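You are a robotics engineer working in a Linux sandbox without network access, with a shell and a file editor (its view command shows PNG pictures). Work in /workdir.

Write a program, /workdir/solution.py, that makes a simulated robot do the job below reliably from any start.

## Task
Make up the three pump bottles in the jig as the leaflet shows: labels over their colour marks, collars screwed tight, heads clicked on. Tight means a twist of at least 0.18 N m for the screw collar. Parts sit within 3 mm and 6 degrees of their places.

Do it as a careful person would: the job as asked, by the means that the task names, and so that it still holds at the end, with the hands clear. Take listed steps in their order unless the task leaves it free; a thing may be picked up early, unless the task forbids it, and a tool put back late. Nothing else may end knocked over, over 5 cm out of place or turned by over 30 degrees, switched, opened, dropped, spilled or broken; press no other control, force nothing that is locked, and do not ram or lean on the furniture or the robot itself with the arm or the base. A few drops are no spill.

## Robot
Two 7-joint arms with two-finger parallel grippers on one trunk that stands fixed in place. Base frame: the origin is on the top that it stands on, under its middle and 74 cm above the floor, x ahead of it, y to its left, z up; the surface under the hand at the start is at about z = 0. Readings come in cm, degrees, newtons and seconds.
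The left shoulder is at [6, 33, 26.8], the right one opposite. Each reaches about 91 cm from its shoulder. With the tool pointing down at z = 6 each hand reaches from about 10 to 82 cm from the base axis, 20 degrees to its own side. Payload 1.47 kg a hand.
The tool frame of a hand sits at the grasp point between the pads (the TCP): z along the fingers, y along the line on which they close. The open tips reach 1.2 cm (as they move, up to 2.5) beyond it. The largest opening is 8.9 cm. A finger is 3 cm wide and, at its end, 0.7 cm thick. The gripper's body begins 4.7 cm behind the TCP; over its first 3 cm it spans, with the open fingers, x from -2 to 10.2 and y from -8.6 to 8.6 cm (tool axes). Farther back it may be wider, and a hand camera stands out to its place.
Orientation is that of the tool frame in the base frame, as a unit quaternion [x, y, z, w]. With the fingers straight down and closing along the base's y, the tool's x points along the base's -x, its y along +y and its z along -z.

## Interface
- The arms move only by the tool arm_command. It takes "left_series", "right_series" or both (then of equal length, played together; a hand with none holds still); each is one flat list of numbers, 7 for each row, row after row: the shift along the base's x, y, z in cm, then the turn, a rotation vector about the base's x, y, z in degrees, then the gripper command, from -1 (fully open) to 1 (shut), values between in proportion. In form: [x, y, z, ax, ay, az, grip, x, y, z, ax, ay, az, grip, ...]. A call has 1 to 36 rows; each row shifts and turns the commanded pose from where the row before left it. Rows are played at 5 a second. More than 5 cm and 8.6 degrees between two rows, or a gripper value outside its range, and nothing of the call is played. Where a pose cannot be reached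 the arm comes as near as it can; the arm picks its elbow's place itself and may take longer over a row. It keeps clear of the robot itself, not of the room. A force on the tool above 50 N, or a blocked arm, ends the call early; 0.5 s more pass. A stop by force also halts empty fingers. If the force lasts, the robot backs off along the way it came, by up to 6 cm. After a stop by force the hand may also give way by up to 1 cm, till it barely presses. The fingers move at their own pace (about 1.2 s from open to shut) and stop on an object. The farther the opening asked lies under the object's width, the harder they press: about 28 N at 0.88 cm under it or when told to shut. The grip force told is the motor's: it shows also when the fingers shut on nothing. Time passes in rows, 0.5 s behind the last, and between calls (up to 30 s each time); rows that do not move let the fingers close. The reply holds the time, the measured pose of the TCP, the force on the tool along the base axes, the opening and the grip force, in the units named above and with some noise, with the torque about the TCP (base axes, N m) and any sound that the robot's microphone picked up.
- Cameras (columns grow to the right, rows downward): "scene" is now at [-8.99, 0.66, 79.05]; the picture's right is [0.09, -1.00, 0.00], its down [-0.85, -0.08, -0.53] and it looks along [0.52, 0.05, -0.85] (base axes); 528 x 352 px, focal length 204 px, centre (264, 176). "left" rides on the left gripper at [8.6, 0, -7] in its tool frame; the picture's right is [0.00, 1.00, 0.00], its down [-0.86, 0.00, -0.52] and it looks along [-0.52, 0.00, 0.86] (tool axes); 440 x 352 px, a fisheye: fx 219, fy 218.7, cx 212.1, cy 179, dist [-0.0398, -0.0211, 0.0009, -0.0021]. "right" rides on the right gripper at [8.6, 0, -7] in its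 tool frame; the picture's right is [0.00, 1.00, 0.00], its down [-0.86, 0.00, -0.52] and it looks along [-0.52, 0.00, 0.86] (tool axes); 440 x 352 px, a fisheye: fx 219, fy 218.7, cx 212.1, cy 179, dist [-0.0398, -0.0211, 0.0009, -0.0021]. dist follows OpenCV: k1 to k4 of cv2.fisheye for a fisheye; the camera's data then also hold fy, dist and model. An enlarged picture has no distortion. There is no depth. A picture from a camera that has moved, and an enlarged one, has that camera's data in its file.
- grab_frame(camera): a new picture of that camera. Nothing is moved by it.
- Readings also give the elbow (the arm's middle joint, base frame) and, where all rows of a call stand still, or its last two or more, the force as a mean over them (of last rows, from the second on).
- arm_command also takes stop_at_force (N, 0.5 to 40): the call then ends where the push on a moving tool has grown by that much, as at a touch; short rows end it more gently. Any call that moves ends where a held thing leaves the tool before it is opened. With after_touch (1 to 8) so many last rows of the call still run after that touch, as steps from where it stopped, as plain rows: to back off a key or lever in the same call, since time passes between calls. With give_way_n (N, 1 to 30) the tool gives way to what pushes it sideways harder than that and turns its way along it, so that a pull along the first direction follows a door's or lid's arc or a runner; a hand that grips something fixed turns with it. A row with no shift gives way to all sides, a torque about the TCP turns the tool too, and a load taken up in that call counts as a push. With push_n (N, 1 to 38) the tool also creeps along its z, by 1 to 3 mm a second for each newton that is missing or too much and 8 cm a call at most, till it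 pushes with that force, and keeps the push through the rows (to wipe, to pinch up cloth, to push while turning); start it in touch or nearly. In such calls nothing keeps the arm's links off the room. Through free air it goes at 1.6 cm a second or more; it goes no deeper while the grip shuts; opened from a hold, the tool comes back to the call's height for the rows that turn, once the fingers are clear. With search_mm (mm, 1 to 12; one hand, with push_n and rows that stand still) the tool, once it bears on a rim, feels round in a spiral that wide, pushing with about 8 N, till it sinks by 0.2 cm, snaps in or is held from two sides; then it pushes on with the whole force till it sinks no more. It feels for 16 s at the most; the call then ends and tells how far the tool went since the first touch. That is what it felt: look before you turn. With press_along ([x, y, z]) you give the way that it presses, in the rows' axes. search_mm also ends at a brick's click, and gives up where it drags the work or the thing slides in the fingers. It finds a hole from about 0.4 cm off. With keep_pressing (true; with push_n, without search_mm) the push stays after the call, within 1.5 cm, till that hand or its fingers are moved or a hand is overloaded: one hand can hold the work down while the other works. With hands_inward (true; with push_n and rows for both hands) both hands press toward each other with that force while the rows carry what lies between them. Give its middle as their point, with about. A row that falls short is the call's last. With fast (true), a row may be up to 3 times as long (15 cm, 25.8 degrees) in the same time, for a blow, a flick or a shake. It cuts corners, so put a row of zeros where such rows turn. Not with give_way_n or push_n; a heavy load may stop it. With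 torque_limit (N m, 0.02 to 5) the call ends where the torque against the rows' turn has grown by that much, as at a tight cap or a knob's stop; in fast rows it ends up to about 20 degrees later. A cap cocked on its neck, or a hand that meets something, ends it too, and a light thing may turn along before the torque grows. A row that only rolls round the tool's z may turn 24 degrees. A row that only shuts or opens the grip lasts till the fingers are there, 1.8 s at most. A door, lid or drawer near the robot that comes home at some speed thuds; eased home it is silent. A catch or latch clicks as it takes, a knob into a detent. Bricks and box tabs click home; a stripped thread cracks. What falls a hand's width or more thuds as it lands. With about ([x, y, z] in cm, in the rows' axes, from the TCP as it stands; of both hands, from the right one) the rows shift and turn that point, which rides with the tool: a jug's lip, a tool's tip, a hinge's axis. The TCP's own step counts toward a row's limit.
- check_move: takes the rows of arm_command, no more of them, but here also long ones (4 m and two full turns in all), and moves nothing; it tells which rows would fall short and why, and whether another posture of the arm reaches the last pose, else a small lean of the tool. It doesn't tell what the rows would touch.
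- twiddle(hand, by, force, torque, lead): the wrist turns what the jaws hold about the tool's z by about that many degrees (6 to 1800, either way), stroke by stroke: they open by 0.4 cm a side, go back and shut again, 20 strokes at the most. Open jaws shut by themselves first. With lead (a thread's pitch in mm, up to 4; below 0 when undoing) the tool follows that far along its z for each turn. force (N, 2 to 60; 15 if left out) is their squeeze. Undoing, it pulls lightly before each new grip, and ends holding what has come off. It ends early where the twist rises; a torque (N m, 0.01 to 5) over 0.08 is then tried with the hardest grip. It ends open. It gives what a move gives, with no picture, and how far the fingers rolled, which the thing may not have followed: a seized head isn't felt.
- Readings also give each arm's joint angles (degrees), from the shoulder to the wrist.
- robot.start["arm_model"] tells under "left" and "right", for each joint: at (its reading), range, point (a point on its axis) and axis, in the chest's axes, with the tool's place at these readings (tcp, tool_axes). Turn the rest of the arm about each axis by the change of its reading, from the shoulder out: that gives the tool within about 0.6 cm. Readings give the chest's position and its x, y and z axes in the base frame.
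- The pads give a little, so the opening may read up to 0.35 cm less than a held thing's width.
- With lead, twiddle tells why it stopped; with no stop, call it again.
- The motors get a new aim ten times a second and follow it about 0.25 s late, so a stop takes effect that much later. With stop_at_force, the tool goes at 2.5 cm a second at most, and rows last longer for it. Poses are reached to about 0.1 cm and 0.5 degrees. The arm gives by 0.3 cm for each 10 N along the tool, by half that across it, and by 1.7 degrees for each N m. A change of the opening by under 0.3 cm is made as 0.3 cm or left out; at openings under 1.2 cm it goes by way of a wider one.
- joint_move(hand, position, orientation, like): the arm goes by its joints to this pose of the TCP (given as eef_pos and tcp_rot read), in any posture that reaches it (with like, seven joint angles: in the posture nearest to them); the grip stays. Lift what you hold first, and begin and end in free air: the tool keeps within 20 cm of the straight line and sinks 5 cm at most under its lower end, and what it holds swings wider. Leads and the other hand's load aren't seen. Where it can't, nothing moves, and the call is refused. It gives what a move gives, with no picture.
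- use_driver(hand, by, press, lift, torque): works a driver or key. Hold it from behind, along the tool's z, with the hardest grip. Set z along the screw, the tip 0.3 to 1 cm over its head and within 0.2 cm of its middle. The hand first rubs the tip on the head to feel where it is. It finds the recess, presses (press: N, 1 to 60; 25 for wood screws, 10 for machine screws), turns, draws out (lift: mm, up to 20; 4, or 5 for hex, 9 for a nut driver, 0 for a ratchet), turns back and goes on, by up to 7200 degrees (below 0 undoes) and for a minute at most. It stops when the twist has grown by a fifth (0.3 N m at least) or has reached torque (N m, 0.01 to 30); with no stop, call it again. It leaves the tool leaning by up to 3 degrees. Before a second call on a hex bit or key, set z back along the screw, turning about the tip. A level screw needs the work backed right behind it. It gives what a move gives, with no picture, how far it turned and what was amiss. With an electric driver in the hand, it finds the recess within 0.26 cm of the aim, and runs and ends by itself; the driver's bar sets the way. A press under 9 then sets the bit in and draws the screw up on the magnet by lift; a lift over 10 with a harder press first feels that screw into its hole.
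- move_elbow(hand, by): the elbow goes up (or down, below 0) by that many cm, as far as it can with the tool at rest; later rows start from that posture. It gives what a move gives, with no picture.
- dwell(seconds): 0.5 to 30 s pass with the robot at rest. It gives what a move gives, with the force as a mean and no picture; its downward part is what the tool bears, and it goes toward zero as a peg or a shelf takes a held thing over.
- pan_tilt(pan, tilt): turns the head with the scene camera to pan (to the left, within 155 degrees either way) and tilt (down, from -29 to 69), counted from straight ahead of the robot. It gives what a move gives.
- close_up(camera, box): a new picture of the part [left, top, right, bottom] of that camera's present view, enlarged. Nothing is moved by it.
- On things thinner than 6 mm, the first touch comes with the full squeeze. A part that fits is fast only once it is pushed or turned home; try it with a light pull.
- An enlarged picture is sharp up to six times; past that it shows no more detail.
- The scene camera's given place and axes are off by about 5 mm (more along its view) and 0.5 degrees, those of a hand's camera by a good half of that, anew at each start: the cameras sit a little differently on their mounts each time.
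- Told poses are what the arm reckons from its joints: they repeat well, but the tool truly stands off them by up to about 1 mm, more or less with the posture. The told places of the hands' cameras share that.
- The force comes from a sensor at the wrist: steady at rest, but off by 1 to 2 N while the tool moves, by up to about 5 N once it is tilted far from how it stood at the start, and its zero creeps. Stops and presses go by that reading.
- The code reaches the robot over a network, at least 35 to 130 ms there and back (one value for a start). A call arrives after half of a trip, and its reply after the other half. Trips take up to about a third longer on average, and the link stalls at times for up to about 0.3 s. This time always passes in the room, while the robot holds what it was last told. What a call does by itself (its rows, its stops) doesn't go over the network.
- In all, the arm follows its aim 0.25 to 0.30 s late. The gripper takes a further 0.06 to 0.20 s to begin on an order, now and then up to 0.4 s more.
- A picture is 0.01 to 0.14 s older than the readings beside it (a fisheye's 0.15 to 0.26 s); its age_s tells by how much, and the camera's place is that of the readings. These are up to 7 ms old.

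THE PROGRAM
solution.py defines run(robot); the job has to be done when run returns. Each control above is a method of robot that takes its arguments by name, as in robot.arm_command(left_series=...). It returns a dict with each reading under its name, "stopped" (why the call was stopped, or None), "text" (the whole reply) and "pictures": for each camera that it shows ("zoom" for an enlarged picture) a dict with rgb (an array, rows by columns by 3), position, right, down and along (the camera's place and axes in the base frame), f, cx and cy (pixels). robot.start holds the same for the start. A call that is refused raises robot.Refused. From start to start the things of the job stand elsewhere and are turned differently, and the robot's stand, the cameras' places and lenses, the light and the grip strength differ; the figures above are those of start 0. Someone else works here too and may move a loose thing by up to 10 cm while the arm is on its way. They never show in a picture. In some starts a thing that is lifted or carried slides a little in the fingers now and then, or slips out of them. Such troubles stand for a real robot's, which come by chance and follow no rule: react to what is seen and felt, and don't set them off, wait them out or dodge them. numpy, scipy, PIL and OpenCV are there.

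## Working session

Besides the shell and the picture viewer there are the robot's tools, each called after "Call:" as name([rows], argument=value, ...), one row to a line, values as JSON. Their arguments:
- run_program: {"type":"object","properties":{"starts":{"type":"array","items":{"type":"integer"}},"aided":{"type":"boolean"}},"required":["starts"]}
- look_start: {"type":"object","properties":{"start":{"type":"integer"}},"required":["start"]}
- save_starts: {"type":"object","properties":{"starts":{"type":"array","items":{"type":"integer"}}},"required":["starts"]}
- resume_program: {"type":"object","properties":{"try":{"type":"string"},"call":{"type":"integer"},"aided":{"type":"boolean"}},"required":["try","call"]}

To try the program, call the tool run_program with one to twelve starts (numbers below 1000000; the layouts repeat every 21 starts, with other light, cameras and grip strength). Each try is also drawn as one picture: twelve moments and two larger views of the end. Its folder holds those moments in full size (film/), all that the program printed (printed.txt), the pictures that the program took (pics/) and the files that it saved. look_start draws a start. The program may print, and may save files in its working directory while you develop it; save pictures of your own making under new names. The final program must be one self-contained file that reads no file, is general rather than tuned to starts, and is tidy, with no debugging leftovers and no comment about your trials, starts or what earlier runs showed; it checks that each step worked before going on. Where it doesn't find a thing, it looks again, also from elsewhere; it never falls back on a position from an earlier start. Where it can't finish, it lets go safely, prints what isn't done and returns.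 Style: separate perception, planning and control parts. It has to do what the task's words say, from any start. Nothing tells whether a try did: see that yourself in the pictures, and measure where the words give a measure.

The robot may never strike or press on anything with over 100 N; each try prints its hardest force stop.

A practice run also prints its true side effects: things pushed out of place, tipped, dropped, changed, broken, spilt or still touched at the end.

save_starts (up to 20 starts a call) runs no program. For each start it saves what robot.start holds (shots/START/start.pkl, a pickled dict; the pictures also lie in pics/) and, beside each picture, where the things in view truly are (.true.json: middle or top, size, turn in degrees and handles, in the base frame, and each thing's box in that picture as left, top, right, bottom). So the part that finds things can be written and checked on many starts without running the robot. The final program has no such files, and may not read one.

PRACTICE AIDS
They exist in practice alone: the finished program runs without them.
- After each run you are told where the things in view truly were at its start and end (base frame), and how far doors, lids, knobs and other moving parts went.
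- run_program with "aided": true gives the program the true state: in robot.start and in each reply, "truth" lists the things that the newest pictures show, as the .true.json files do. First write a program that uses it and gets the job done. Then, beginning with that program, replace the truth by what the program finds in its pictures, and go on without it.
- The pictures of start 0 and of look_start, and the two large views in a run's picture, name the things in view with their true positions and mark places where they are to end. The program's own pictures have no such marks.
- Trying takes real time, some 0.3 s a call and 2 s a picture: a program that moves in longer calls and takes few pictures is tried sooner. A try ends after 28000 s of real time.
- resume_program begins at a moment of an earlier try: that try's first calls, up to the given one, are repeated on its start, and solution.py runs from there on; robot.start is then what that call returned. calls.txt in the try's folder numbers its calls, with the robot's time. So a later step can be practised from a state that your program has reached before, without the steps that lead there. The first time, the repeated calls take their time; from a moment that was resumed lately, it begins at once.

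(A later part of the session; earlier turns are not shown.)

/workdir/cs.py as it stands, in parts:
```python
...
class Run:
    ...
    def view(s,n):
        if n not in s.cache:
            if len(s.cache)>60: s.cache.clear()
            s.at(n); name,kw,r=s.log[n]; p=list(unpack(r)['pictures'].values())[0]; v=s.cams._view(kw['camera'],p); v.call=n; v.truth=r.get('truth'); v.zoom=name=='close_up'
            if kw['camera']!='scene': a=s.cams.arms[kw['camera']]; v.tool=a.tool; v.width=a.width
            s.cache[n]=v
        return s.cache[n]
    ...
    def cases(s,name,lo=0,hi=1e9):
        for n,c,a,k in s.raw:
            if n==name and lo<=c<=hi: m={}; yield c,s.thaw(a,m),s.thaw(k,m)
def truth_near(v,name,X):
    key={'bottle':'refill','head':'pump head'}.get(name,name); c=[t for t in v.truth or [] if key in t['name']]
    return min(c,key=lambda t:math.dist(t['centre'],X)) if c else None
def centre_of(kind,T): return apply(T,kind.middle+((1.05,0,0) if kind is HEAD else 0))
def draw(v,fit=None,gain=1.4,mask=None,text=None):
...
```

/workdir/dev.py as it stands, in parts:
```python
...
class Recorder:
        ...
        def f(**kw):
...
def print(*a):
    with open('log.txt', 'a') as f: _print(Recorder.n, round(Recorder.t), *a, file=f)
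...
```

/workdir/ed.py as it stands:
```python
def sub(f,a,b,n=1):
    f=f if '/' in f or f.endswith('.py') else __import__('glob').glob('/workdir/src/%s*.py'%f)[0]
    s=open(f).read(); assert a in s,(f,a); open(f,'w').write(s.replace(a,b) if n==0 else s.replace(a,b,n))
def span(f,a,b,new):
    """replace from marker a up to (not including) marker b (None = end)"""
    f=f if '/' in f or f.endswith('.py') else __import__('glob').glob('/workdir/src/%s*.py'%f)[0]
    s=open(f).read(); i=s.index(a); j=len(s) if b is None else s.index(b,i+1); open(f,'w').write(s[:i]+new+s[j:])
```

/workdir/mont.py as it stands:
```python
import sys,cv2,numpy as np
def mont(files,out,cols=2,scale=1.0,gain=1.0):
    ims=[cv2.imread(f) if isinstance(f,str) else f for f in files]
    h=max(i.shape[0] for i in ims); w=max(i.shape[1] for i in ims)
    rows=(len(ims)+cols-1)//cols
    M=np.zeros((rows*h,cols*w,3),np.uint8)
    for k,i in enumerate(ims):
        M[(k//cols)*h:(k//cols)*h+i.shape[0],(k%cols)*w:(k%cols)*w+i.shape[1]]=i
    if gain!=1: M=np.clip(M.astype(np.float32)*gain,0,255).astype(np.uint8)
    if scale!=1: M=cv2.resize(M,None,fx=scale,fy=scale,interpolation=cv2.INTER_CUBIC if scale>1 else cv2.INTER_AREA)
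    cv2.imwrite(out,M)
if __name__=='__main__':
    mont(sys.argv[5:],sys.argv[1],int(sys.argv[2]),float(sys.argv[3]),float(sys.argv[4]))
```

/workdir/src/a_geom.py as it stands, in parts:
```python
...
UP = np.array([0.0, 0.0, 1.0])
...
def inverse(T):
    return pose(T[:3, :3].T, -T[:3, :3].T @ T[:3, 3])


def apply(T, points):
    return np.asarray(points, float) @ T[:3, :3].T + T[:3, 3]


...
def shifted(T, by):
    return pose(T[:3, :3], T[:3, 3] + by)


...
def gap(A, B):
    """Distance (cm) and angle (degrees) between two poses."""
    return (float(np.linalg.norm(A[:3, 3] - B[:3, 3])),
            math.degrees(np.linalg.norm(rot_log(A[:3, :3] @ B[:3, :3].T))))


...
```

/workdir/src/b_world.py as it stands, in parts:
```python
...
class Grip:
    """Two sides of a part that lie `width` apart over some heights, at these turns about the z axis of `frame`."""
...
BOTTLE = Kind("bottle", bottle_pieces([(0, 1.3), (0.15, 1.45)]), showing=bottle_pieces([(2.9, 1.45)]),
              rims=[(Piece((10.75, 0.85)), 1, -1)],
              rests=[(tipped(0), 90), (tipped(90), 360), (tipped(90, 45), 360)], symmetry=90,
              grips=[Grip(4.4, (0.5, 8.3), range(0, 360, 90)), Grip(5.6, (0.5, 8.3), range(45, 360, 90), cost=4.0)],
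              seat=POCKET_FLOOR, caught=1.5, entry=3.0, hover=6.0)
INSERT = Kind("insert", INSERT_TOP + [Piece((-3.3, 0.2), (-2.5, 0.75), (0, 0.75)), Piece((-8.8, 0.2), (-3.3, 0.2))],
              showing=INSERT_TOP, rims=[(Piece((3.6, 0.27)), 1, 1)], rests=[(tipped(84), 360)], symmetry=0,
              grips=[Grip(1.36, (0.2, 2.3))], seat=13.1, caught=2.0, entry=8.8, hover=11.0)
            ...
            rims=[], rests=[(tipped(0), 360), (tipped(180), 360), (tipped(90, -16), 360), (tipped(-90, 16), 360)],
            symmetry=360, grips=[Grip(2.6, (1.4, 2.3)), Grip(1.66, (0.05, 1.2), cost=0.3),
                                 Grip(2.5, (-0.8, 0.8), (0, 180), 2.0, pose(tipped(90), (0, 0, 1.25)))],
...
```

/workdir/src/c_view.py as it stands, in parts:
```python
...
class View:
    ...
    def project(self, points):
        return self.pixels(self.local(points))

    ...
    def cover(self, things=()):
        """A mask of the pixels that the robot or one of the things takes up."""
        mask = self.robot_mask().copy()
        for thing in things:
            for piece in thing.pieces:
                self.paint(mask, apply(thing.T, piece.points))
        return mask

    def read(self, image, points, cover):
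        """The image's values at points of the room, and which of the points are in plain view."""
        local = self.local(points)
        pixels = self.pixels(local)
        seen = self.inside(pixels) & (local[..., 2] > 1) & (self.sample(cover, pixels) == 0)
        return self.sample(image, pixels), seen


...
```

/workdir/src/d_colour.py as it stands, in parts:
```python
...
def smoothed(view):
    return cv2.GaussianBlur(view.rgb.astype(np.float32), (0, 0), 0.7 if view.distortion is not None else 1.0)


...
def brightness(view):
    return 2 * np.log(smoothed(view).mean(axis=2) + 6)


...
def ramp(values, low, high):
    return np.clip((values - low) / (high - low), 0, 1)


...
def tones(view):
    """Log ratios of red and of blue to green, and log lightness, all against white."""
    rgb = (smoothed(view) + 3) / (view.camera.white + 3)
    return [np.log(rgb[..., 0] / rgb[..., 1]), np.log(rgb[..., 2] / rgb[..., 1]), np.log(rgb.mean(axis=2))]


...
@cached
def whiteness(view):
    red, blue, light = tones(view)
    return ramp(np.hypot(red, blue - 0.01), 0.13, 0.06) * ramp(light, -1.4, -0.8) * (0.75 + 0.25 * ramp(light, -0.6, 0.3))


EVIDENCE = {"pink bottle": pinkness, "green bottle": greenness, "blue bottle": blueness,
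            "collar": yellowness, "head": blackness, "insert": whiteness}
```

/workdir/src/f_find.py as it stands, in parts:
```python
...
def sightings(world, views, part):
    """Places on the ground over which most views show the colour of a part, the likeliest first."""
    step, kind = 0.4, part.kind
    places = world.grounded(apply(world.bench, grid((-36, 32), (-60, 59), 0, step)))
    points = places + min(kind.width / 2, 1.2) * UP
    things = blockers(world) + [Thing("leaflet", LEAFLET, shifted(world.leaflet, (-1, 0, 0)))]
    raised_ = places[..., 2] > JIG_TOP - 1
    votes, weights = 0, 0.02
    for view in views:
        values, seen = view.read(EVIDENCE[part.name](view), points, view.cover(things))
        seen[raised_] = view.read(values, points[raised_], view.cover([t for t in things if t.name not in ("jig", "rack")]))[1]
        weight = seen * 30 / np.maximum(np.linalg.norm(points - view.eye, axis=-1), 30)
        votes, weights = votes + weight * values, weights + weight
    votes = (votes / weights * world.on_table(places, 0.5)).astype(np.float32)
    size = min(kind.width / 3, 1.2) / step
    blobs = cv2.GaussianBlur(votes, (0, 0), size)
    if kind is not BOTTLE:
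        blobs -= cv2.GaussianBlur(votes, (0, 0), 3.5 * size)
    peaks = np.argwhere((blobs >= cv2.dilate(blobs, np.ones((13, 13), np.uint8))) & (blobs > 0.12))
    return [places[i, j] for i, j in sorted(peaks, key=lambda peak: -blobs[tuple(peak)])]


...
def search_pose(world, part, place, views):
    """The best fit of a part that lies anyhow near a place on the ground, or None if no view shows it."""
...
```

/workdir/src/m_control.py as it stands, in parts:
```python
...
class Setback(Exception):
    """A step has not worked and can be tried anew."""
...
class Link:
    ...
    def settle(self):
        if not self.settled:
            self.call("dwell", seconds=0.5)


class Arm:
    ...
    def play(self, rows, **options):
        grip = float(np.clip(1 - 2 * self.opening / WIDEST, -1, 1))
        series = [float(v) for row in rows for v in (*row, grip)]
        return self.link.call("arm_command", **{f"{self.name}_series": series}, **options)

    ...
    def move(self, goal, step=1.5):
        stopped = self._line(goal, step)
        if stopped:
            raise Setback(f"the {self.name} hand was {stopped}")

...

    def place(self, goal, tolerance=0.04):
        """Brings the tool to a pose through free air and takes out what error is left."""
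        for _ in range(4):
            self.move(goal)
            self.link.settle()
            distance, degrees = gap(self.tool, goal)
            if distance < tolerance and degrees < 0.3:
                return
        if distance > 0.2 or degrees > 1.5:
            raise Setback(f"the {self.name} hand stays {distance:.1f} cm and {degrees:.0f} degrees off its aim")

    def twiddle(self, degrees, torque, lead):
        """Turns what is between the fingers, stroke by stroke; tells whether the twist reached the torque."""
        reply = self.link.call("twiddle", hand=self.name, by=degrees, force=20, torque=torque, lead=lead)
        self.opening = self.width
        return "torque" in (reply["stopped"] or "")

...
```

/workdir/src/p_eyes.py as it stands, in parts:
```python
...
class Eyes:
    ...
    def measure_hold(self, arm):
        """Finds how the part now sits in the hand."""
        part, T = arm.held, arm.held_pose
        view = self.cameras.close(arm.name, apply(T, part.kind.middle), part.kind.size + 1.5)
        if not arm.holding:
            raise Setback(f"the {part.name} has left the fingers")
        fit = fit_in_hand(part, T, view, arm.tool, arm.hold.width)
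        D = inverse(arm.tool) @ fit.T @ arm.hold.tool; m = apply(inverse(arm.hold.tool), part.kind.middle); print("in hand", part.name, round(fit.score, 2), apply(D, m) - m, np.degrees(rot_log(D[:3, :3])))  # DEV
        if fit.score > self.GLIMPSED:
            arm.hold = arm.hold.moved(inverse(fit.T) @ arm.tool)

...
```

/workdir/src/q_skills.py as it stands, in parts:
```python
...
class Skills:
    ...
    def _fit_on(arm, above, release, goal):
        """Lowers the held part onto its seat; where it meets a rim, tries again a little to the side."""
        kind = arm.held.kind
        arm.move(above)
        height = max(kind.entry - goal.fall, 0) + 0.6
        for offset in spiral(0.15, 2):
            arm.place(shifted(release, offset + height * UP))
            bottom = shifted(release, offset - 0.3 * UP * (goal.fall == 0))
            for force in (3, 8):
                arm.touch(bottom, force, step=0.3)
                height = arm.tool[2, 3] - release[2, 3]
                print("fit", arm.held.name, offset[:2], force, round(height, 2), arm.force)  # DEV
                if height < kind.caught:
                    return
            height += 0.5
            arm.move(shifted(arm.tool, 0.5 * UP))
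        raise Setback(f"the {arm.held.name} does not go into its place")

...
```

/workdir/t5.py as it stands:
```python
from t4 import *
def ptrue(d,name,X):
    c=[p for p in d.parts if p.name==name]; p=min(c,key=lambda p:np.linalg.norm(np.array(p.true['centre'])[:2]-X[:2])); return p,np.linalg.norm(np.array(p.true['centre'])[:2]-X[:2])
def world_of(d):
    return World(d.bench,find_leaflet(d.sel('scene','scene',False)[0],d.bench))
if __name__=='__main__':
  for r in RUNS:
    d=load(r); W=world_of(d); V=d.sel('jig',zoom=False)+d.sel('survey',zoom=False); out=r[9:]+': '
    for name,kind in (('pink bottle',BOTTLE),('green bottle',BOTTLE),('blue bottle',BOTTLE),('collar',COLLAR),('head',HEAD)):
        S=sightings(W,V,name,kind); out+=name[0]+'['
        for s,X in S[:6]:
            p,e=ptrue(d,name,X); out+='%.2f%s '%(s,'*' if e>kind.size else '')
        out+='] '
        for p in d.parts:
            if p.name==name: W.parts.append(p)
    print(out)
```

```bash
cd /workdir; cat lib.py; ls runs | tail -30
```

```text
import glob,pickle,json,sys,time
exec(''.join(open(f).read() for f in sorted(glob.glob('/workdir/src/*.py'))))
from mont import mont
np.set_printoptions(precision=2,suppress=True,linewidth=170)
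def P(f): return pickle.load(open(f,'rb'))
def readlog(run):
    out=[]
    with open(f'/workdir/runs/{run}/log.pkl','rb') as f:
        while True:
            try: e=pickle.load(f)
            except EOFError: break
            out.append(e)
    return out
def unpack(r):
    r=dict(r)
    if r.get('pictures'): r['pictures']={k:dict(p,rgb=cv2.imdecode(np.frombuffer(p['rgb'],np.uint8),1)) for k,p in r['pictures'].items()}
    return r
class Stub:
    Refused=Exception
    def __init__(s,st): s.start=st
class Data:
    """all views of a run: .views list with .note .truth .tool .call"""
    def __init__(s,run):
        log=readlog(run); s.run=run; st=unpack(log[0][2]); s.link=Link(Stub(st)); s.arms=[Arm(s.link,h) for h in('left','right')]; s.cams=Cameras(s.link,s.arms)
        s.views=[]; note=('start',); s.truth={}; n=0
        for k,(name,kw,r) in enumerate(log):
            if name=='note': note=kw; continue
            n+=name!='start'
            if isinstance(r,str): continue
            r=unpack(r); s.link.readings.update(r)
            for t in r.get('truth',[]): s.truth[(t['name'],tuple(np.round(t['centre'])))]=t
            for c,p in (r.get('pictures') or {}).items():
                cam=kw['camera'] if c=='zoom' else c
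                v=s.cams._view(cam,p); v.note=note; v.zoom=c=='zoom'; v.truth=r.get('truth'); v.call=n; v.time=s.link.readings['time']
                v.tool=s.cams.arms[cam].tool if cam!='scene' else None; v.width=s.cams.arms[cam].width if cam!='scene' else None
                s.views.append(v)
        s.truth=list(s.truth.values())
    def sel(s,note=None,cam=None,zoom=None): return [v for v in s.views if (note is None or v.note[0]==note) and (cam is None or v.camera.name==cam) and (zoom is None or v.zoom==zoom)]
def bgr(v): return np.ascontiguousarray(v.rgb[...,::-1])
002_start1
003_start0
005_start0
006_start0
007_start5
008_start17
009_start17
010_start17
011_start17
012_start17
013_start17
014_start1
014_start13
014_start14
014_start5
015_start0
015_start10
015_start11
015_start12
015_start16
015_start18
015_start19
015_start2
015_start3
015_start4
015_start6
015_start8
016_start0
016_start17
```

View /workdir/start0/pics/000_scene.png

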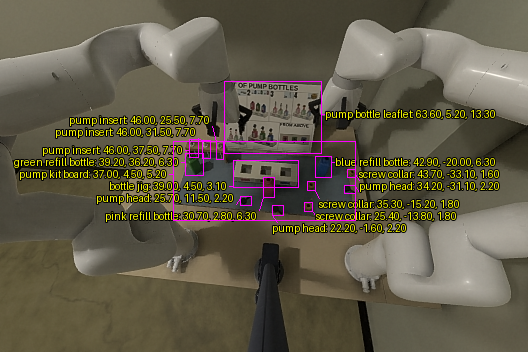

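```bash
cd /workdir
python3 - <<'E'
from ed import *
sub('b_world','grips=[Grip(2.6, (1.4, 2.3)), Grip','grips=[Grip(2.6, (1.4, 2.3), (0, 15, 165, 180, 195, 345)), Grip')
span('m_control','    def place(self','    def twiddle','''    def place(self, goal, point=(0, 0, 0)):
        """Brings the tool to a pose through free air, and takes out the error left at a point that rides with it."""
        self.move(goal)
        self.link.settle()
        for _ in range(2):
            miss = apply(goal, point) - apply(self.tool, point)
            if 0.06 < np.linalg.norm(miss) < 1:
                self.play([(*miss, 0, 0, 0)])
                self.link.settle()
        distance, degrees = gap(self.tool, goal)
        if distance > 0.4 or degrees > 2:
            raise Setback(f"the {self.name} hand stays {distance:.1f} cm and {degrees:.0f} degrees off its aim")

''')
sub('q_skills','            arm.place(shifted(release, offset + height * UP))','            arm.place(shifted(release, offset + height * UP), foot)')
sub('q_skills','        height = max(kind.entry - goal.fall, 0) + 0.6\n','        height = max(kind.entry - goal.fall, 0) + 0.6\n        foot = apply(inverse(arm.hold.tool), kind.bottom * UP)\n')
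sub('p_eyes','        if fit.score > self.GLIMPSED:\n            arm.hold = arm.hold.moved','        if fit.score > 2:\n            arm.hold = arm.hold.moved')
E
cat t17.py; cat t11.py
```

```text
from cs import *
R=Run('016_start0'); ims=[]
for c,(W,p,V,ro),k in R.cases('candidates',300):
    S=sightings(W,V,p); print(c,len(V),p.name,[s[:2].round() for s in S[:8]])
    C=candidates(W,p,V,ro); print('   ',[(round(f.score,2),apply(f.T,INSERT.middle).round(),k) for f,k in C])
    X=np.array([23.7,45.6,0]); f=search_pose(W,p,X,V); print('   true place',f.score,apply(f.T,INSERT.middle),f.T[:3,2])
    if not ims:
        for v in V[:3]: ims.append(draw(v,f))
        for v in V[:3]: ims.append(cv2.cvtColor((whiteness(v)*255).astype(np.uint8),cv2.COLOR_GRAY2BGR))
mont(ims,'v/a.png',3)
for n in range(306,312):
    r=R.log[n][2]; print(n,R.log[n][0],r.get('time'),r.get('left_eef_pos'),r.get('left_grip_width'))
# planning dry run on true poses taken from the survey datasets
from t7 import *
import os
def worlds():
    if os.path.exists('v/worlds.pkl'): return P('v/worlds.pkl')
    out={}
    for r in RUNS:
        d=load(r); W=world_of(d); L=[]
        for p in d.parts:
            T=p.T
            if p.true['tilt']:
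                Z=[v for v in d.sel('part') if np.linalg.norm(v.note[2][:2]-p.middle[:2])<.1]
                T=search_pose(W,p,W.grounded(np.array(p.true['centre'],float)),Z).T
            L.append((p.kind.name,p.colour,T))
        out[int(r[9:])]=(W.bench,W.leaflet,L)
    pickle.dump(out,open('v/worlds.pkl','wb')); return out
K={k.name:k for k in STACK}
def setup(n):
    b,l,L=worlds()[n]; W=World(b,l); W.doubt=0; W.surveyed=True; W.marks=COLOURS
    W.parts=[Part(K[k],T,c) for k,c,T in L]
    link=Link(Stub(P(f'shots/{n}/start.pkl'))); arms=[Arm(link,h) for h in('left','right')]
    pl=Planner(W,arms); return W,pl,Handling(pl)
def desc(part,st,hold,put):
    g=st.poses[2]; r=put[0].poses[1]
    return '%s cost %.1f hold %.1f w%.1f/%.1f pitch %.0f tilt %.0f az %.0f tip %s | put %.1f pocket %s tilt %.0f az %.0f yaw %.0f'%(st.arm.name[0],st.cost,hold.cost,hold.width,hold.opening,angle(hold.tool[:3,2],-UP),angle(g[:3,2],-UP),bearing(g[:3,2]),apply(hold.tool,(0,0,finger_reach(hold.width))),put[0].cost,put[1].pocket,angle(r[:3,2],-UP),bearing(r[:3,2]),wrap(bearing(put[1].T[:3,0])-180))
if __name__=='__main__':
  for n in map(int,sys.argv[1:]):
    W,pl,H=setup(n); tt=0
    for kind in STACK:
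        for part in sorted(W.loose(kind),key=lambda p:-p.tilt):
          pockets=[k for k in range(3) if not W.mounted(kind,k) and (kind is not BOTTLE or W.marks[k]==part.colour)]; k=pockets[0]
          for step in range(4):
            t0=time.process_time(); where='%d %s t%.0f %s'%(n,part.name,part.tilt,(part.middle-W.bench[:3,3])[:2].round())
            r=H.plan(part,pockets); tt+=time.process_time()-t0
            if not r: print(where,'NO PLAN'); break
            put=H.put_station(r[0].arm,part,r[1],r[2]); g=put[1]
            if r[0].cost>4.5 or part.tilt>35 or g.pocket is None: print(where,desc(part,*r[:2],put),'fall',g.fall,'%.0fs'%(time.process_time()-t0))
            if g.pocket is not None: k=g.pocket; break
            part.T=kind.laid(kind.levelled(g.T[:3,:3]),W.grounded(apply(g.T,kind.middle)))
          part.T=W.seat(kind,k); part.pocket=k
          if kind is COLLAR:
                s=H.overhead_station(part,14.9,range(0,360,15),(125,0,-125,0),4.7)
                if not s or s.cost>2.5: print(where,'screw',s and s.cost)
    print(n,'cpu %.0f'%tt)
```

```bash
cd /workdir; time python3 t11.py 4 8 13 19 18 2>&1 | grep -E "head|cpu" | cut -c1-200
```

```text
4 head t180 [-23.  -0.] l cost 5.7 hold 4.9 w1.7/3.5 pitch 180 tilt 0 az -52 tip [-0.    0.    0.92] | put 0.4 pocket None tilt 0 az -9 yaw -180 fall 0 4s
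4 head t180 [ 7. 24.] l cost 8.2 hold 5.1 w1.7/3.5 pitch 90 tilt 90 az -135 tip [-0.99  0.99 -0.42] | put 2.0 pocket 2 tilt 90 az 0 yaw 45 fall 0 5s
4 cpu 20
8 head t180 [-23. -11.] l cost 6.8 hold 5.0 w1.7/3.5 pitch 162 tilt 18 az -160 tip [ 0.09 -0.02  0.91] | put 0.3 pocket None tilt 18 az 15 yaw -180 fall 0 4s
8 head t180 [ 7. 24.] r cost 7.8 hold 4.8 w2.6/4.4 pitch 90 tilt 90 az -15 tip [0.53 0.14 0.8 ] | put 1.9 pocket 2 tilt 90 az 135 yaw -60 fall 0 5s
8 cpu 19
13 head t180 [ -6. -41.] r cost 6.1 hold 5.2 w1.7/3.5 pitch 145 tilt 35 az -124 tip [1.   0.27 0.27] | put 0.4 pocket None tilt 35 az -15 yaw 180 fall 0 4s
13 head t180 [ 7. 24.] l cost 8.2 hold 5.1 w1.7/3.5 pitch 90 tilt 90 az -135 tip [-0.99  0.99 -0.42] | put 2.0 pocket 2 tilt 90 az -0 yaw 45 fall 0 5s
13 cpu 21
19 head t180 [-23.   1.] l cost 5.8 hold 4.9 w1.7/3.5 pitch 180 tilt 0 az 28 tip [-0.   -0.    0.92] | put 0.4 pocket None tilt 0 az -13 yaw -180 fall 0 3s
19 head t180 [ 7. 30.] l cost 7.9 hold 5.1 w1.7/3.5 pitch 90 tilt 90 az -120 tip [-0.7   1.21 -0.42] | put 2.1 pocket 2 tilt 90 az 0 yaw 60 fall 0 3s
19 cpu 16
18 head t90 [  6. -38.] r cost 11.2 hold 8.8 w2.5/4.3 pitch 90 tilt 34 az -158 tip [-1.27  0.31  1.25] | put 1.5 pocket None tilt 34 az -158 yaw -158 fall 0 2s
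18 head t90 [  2. -24.] r cost 6.3 hold 4.0 w1.7/3.5 pitch 77 tilt 13 az 116 tip [ 0.14 -0.52 -0.58] | put 1.9 pocket 2 tilt 77 az 105 yaw 0 fall 0 4s
18 cpu 14
real	2m2.099s
user	2m6.781s
sys	0m4.641s
```

```bash
cd /workdir; cat > t18.py <<'E'
from cs import *
R=Run('016_start0'); ims=[]
for c,(W,p,V,ro),k in R.cases('candidates',300):
    print(c,len(V))
    if len(V)<8: continue
    for v in V[:9:2]+V[1:2]:
        red,blue,light=tones(v); b=brightness(v)
        th=cv2.morphologyEx(light,cv2.MORPH_TOPHAT,cv2.getStructuringElement(cv2.MORPH_ELLIPSE,(17,17)))
        ims.append(draw(v)); ims.append(cv2.cvtColor((whiteness(v)*ramp(th,0.1,0.35)*255).astype(np.uint8),cv2.COLOR_GRAY2BGR))
    break
mont(ims[:8],'v/a.png',4)
E
python3 t18.py
```

```text
320 3
373 11
```

View /workdir/v/a.png

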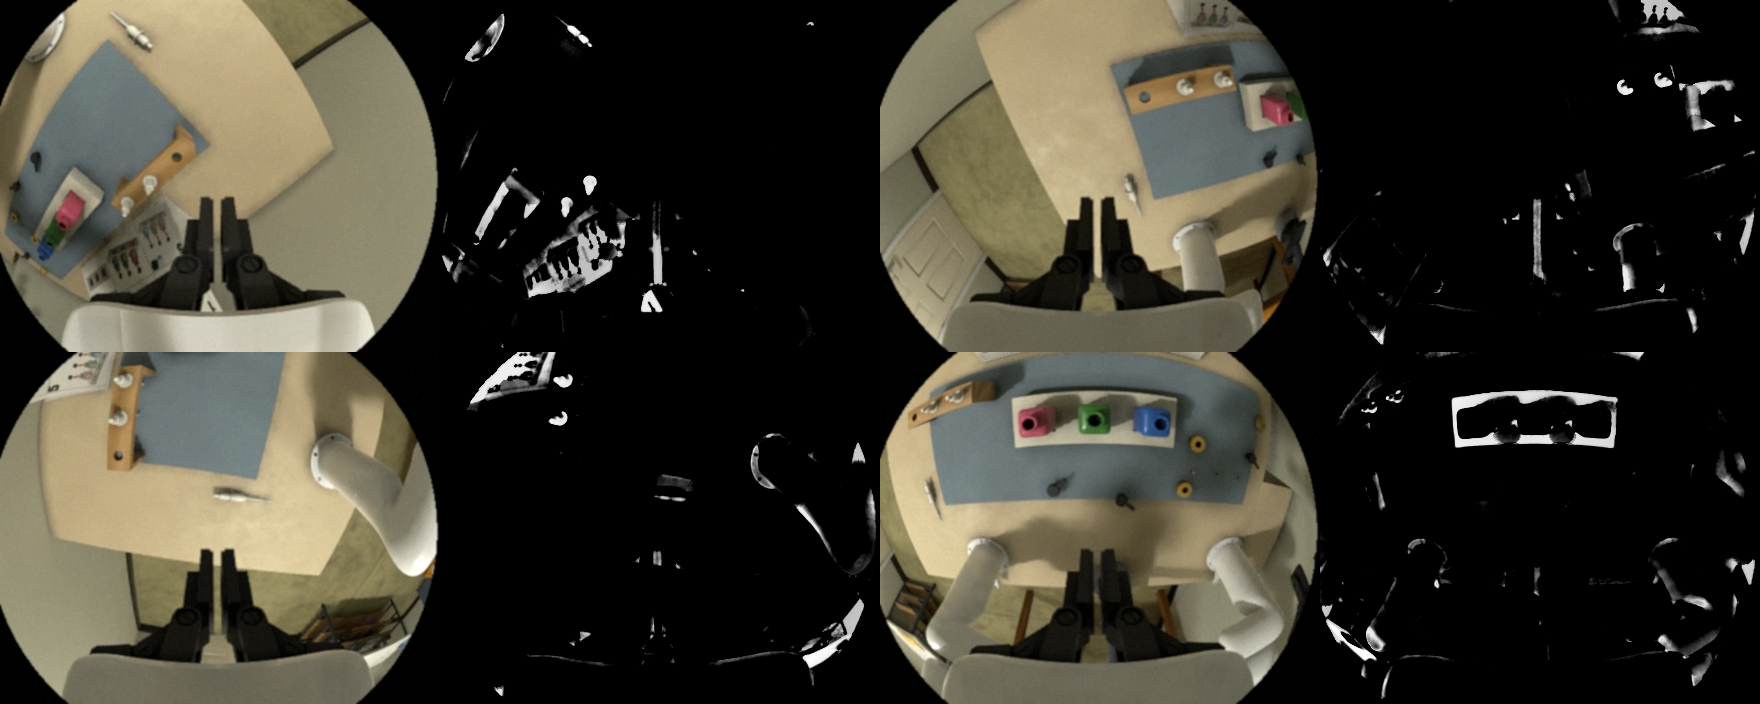

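```bash
cd /workdir; python3 - <<'E'
from ed import *
sub('d_colour','''EVIDENCE = {''','''@cached
def oddness(view):
    """How much a spot differs from its surroundings, which neither a plain edge nor a broad glare does."""
    ratio = np.log((smoothed(view) + 6) / (cv2.medianBlur(view.rgb, 23) + 6.0))
    light = ratio.mean(axis=2, keepdims=True)
    return ramp(np.linalg.norm(ratio - 0.85 * light, axis=2), 0.035, 0.1)


EVIDENCE = {''')
sub('f_find','''        values, seen = view.read(EVIDENCE[part.name](view), points, view.cover(things))
''','''        values, seen = view.read(EVIDENCE[part.name](view) * (1 if kind is BOTTLE else oddness(view)), points, view.cover(things))
''')
E
cat > t18.py <<'E'
from cs import *
R=Run('016_start0'); ims=[]
for c,(W,p,V,ro),k in R.cases('candidates',300):
    S=sightings(W,V,p); print(c,len(V),p.name,[s[:2].round() for s in S[:8]])
    if len(V)!=11: continue
    for v in V[:9:2]+V[1:2]:
        ims.append(draw(v)); ims.append(cv2.cvtColor((whiteness(v)*oddness(v)*255).astype(np.uint8),cv2.COLOR_GRAY2BGR))
    X=np.array([23.7,45.6,0]); f=search_pose(W,p,X,V); print(f.score,f.scores.values())
    for e in f.edges:
        v=e.view; c0=v.project(apply(f.T,INSERT.middle)); 
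        def crop(im): return cv2.resize(cv2.getRectSubPix(im,(88,70),tuple(map(float,c0))),(440,352),interpolation=cv2.INTER_CUBIC)
        ims[len(ims)-1:]=ims[len(ims)-1:]
        red,blue,light=tones(v)
        ims+= [crop(draw(v)),crop(cv2.cvtColor((whiteness(v)*255).astype(np.uint8),cv2.COLOR_GRAY2BGR))]
mont(ims[:4]+ims[12:20],'v/a.png',4)
E
python3 t18.py
```

```text
320 3 insert [array([24., 46.]), array([43., 14.]), array([36.,  8.]), array([36., 13.]), array([35.,  4.]), array([36., -5.]), array([43., -6.]), array([ 52., -15.])]
373 11 insert [array([24., 46.]), array([28., 46.]), array([37., -8.]), array([22., -2.]), array([38.,  8.]), array([43., 14.]), array([ 52., -18.]), array([38., -0.])]
0.23725523039844235 dict_values([0.2949249572826105, 0.26065745482109964, 0.15377322849009373, 0.19660893244986083])
404 20 insert [array([24., 46.]), array([37., -8.]), array([38.,  8.]), array([22., -2.]), array([43., 14.]), array([38., -0.]), array([42., -2.]), array([36., 15.])]
```

View /workdir/v/a.png

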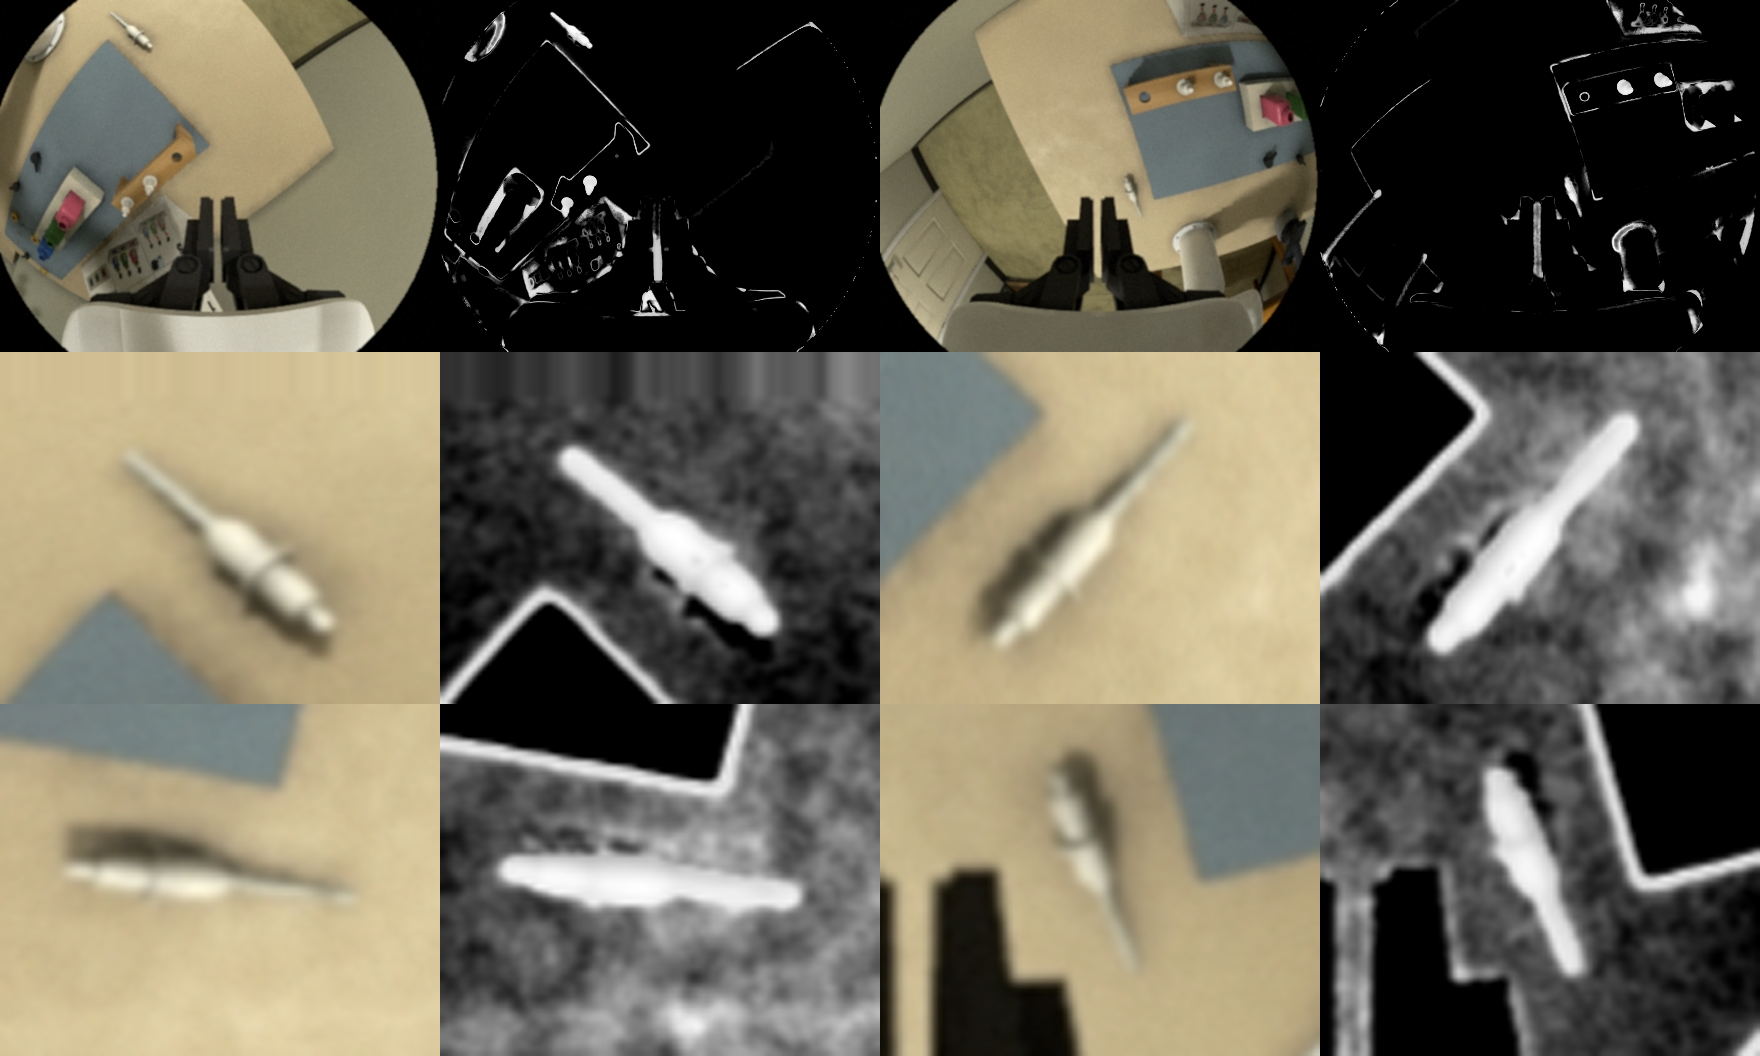

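```bash
cd /workdir; cat > t19.py <<'E'
from cs import *
import lib
old=whiteness
def mk(cap,lo,hi,fl):
    @cached
    def w2(view):
        red, blue, light = tones(view)
        tint = np.hypot(red, blue - 0.01)
        around = cv2.medianBlur(np.uint8(np.minimum(tint * 500, 255)), min(int(view.focal[0] / 16) * 2 + 1,151)) / 500
        return ramp(tint / np.clip(around, fl, cap), lo, hi) * ramp(light, -1.4, -0.8) * (0.75 + 0.25 * ramp(light, -0.6, 0.3))
    return w2
R=[Run('016_start0'),Run('016_start17')]
for name,w in (('old',old),('a',mk(.13,1,.4,.05)),('b',mk(.2,.9,.3,.1)),('c',mk(.3,.9,.25,.1)),('d',mk(.2,.8,.2,.1))):
    EVIDENCE['insert']=w; out=[]
    for c,(W,p,V,ro),k in R[0].cases('candidates',370,380):
        f=search_pose(W,p,np.array([23.7,45.6,0]),V); out.append('lying %.2f %s'%(f.score,apply(f.T,INSERT.middle)))
    sc=[];er=[]
    for r in R:
        for fn in (refit,measure):
            for c,a,k in r.cases(fn.__name__,0,700):
                if a[1].kind is INSERT:
                    f=fn(*a,**k); sc.append(f.score); t=truth_near(a[2][0],'insert',centre_of(INSERT,f.T))
                    if t: er.append(np.array(t['centre'])-centre_of(INSERT,f.T))
    er=np.array(er); print(name,out,len(sc),np.percentile(sc,(0,10,50)),er.mean(0),er.std(0))
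E
python3 t19.py
```

```text
old ['lying 0.24 [23.72 45.65  0.87]'] 23 [0.13 0.21 0.73] [2.14 4.15 0.41] [4.07 7.07 0.67]
a ['lying 0.38 [23.67 45.65  0.87]'] 23 [0.16 0.2  0.71] [2.03 3.94 0.41] [3.84 6.63 0.67]
b ['lying 0.42 [23.66 45.64  0.88]'] 23 [0.15 0.21 0.72] [2.01 3.92 0.41] [3.79 6.59 0.67]
c ['lying 0.43 [23.66 45.65  0.88]'] 23 [0.12 0.21 0.72] [2.14 4.16 0.41] [4.06 7.1  0.67]
d ['lying 0.46 [23.65 45.65  0.88]'] 23 [0.13 0.2  0.7 ] [2.09 3.78 0.41] [3.96 6.38 0.67]
```

```bash
cd /workdir; python3 - <<'E'
from ed import *
span('d_colour','@cached\ndef whiteness','@cached\ndef oddness','''@cached
def whiteness(view):
    """White plastic is light, and less tinted than what lies round it."""
    red, blue, light = tones(view)
    tint = np.hypot(red, blue - 0.01)
    window = min(int(view.focal[0] / 16), 75) * 2 + 1
    around = np.clip(cv2.medianBlur(np.uint8(np.minimum(tint * 500, 255)), window) / 500, 0.1, 0.2)
    return ramp(tint / around, 0.8, 0.2) * ramp(light, -1.4, -0.8) * (0.75 + 0.25 * ramp(light, -0.6, 0.3))


''')
E
cat t14.py; time python3 t14.py 0 8 2>&1 | cut -c1-220
```

```text
# candidates on survey datasets
from t5 import *
import builtins
for r in RUNS[int(sys.argv[1]):int(sys.argv[2])]:
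    d=load(r); W=world_of(d); W.marks=COLOURS; V=d.sel('jig',zoom=False)+d.sel('survey',zoom=False); out=[]; ro=[]; t0=time.time()
    for p in W.missing():
        c=candidates(W,p,V,ro); p.T,p.pocket=c[0][0].T,c[0][1]; _,e=ptrue(d,p.name,p.middle); W.parts.append(p)
        out.append('%s:%s%s'%(p.name[0],'/'.join('%.2f'%f.score for f,_ in c),'!!' if e>1.5 else ''))
    print(r[4:],' '.join(out),'%.0fs'%(time.time()-t0))
start1 p:0.73/0.01 g:0.61/0.00 b:0.57/0.03 i:0.79/0.75/0.74 i:0.75/0.74 i:0.74 c:0.64 c:0.65 c:0.70 h:0.64 h:0.68 h:0.56 11s
start5 p:0.74/0.03 g:0.39/0.00 b:0.60/0.03 i:0.66/0.65/0.60 i:0.65/0.60 i:0.60 c:0.65 c:0.73 c:0.69 h:0.66 h:0.63 h:0.53 10s
start13 p:0.69/0.01 g:0.67/0.00 b:0.68/0.00 i:0.72/0.70/0.67 i:0.70/0.67 i:0.67 c:0.74 c:0.79 c:0.69 h:0.70 h:0.77 h:0.63 10s
start14 p:0.48/0.00 g:0.50/0.50/0.00 b:0.54/0.00 i:0.71/0.69/0.68 i:0.69/0.68 i:0.68 c:0.68 c:0.69 c:0.72 h:0.60 h:0.65 h:0.49/0.22/0.18 12s
start0 p:0.73/0.00 g:0.53/0.00 b:0.60/0.01 i:0.68/0.64/0.62 i:0.64/0.62 i:0.62 c:0.66 c:0.62 c:0.65 h:0.52/0.45 h:0.48/0.45/0.25 h:0.45/0.25/0.18 13s
start2 p:0.65/0.01 g:0.53/0.00 b:0.60/0.02 i:0.73/0.70/0.65 i:0.70/0.65 i:0.65 c:0.71 c:0.72 c:0.71 h:0.63 h:0.63 h:0.50 10s
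start3 p:0.74/0.01 g:0.54/0.00 b:0.61/0.02 i:0.66/0.61/0.60 i:0.61/0.60 i:0.60 c:0.70 c:0.73 c:0.60 h:0.78 h:0.59 h:0.59 10s
start4 p:0.67/0.00 g:0.61/0.00 b:0.62/0.00 i:0.69/0.67/0.64 i:0.67/0.64 i:0.64 c:0.63 c:0.60 c:0.67 h:0.62 h:0.64 h:0.54/0.20 11s
real	1m38.363s
user	1m37.091s
sys	0m0.313s
```

```bash
cd /workdir; python3 - <<'E'
from cs import *
R=Run('016_start0')
for n,(name,kw,r) in enumerate(R.log):
    if name=='twiddle': print(n,kw,{k:v for k,v in r.items() if not k.startswith(('left','right','chest','text','head','truth'))}); 
    if name=='twiddle' and 'torque' in (r['stopped'] or ''): print(r['text']); break
E
```

```text
568 {'hand': 'left', 'by': 720, 'force': 20, 'torque': 0.3, 'lead': 3.0} {'stopped': None, 'time': 798.5, 'fingers rolled': 720.0, 'strokes': 6, 'pictures': {}}
569 {'hand': 'left', 'by': 720, 'force': 20, 'torque': 0.3, 'lead': 3.0} {'stopped': 'the twist at the wrist rose to the torque asked for', 'time': 825.8, 'fingers rolled': 202.0, 'strokes': 4, 'pictures': {}}
time: 825.8
left_eef_pos: [39.04, 4.47, 14.58]
left_tcp_rot: [0.994, -0.112, 0.003, 0.0]
left_force: [-0.5, -0.3, -0.2]
left_mean force: [-0.57, -0.51, -0.19]
left_wrist_torque: [0.07, -0.08, -0.01]
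left_grip_width: 4.61
left_grasp_force: 0.0
left_joint angles: [25.8, -0.3, 15.1, 131.8, -0.2, 48.1, 28.1]
left_elbow: [9.8, 29.58, 56.1]
right_eef_pos: [29.6, -22.0, 56.78]
right_tcp_rot: [0.902, 0.2, 0.374, -0.082]
right_force: [-2.1, 0.5, -0.4]
right_mean force: [-2.01, 0.64, -0.3]
right_wrist_torque: [-0.02, -0.25, -0.15]
right_grip_width: 5.28
right_grasp_force: 0.1
right_joint angles: [69.0, -33.7, -9.9, 90.5, 151.0, -83.0, -153.1]
right_elbow: [2.59, -44.49, 54.0]
chest position: [0.0, -0.0, 26.81]
chest axes: [[1.0, 0.0, 0.0], [0.0, 1.0, 0.0], [0.0, 0.0, 1.0]]
head pan, tilt: [5.4, 58.3]
fingers rolled: 202.0
strokes: 4
stopped: the twist at the wrist rose to the torque asked for
```

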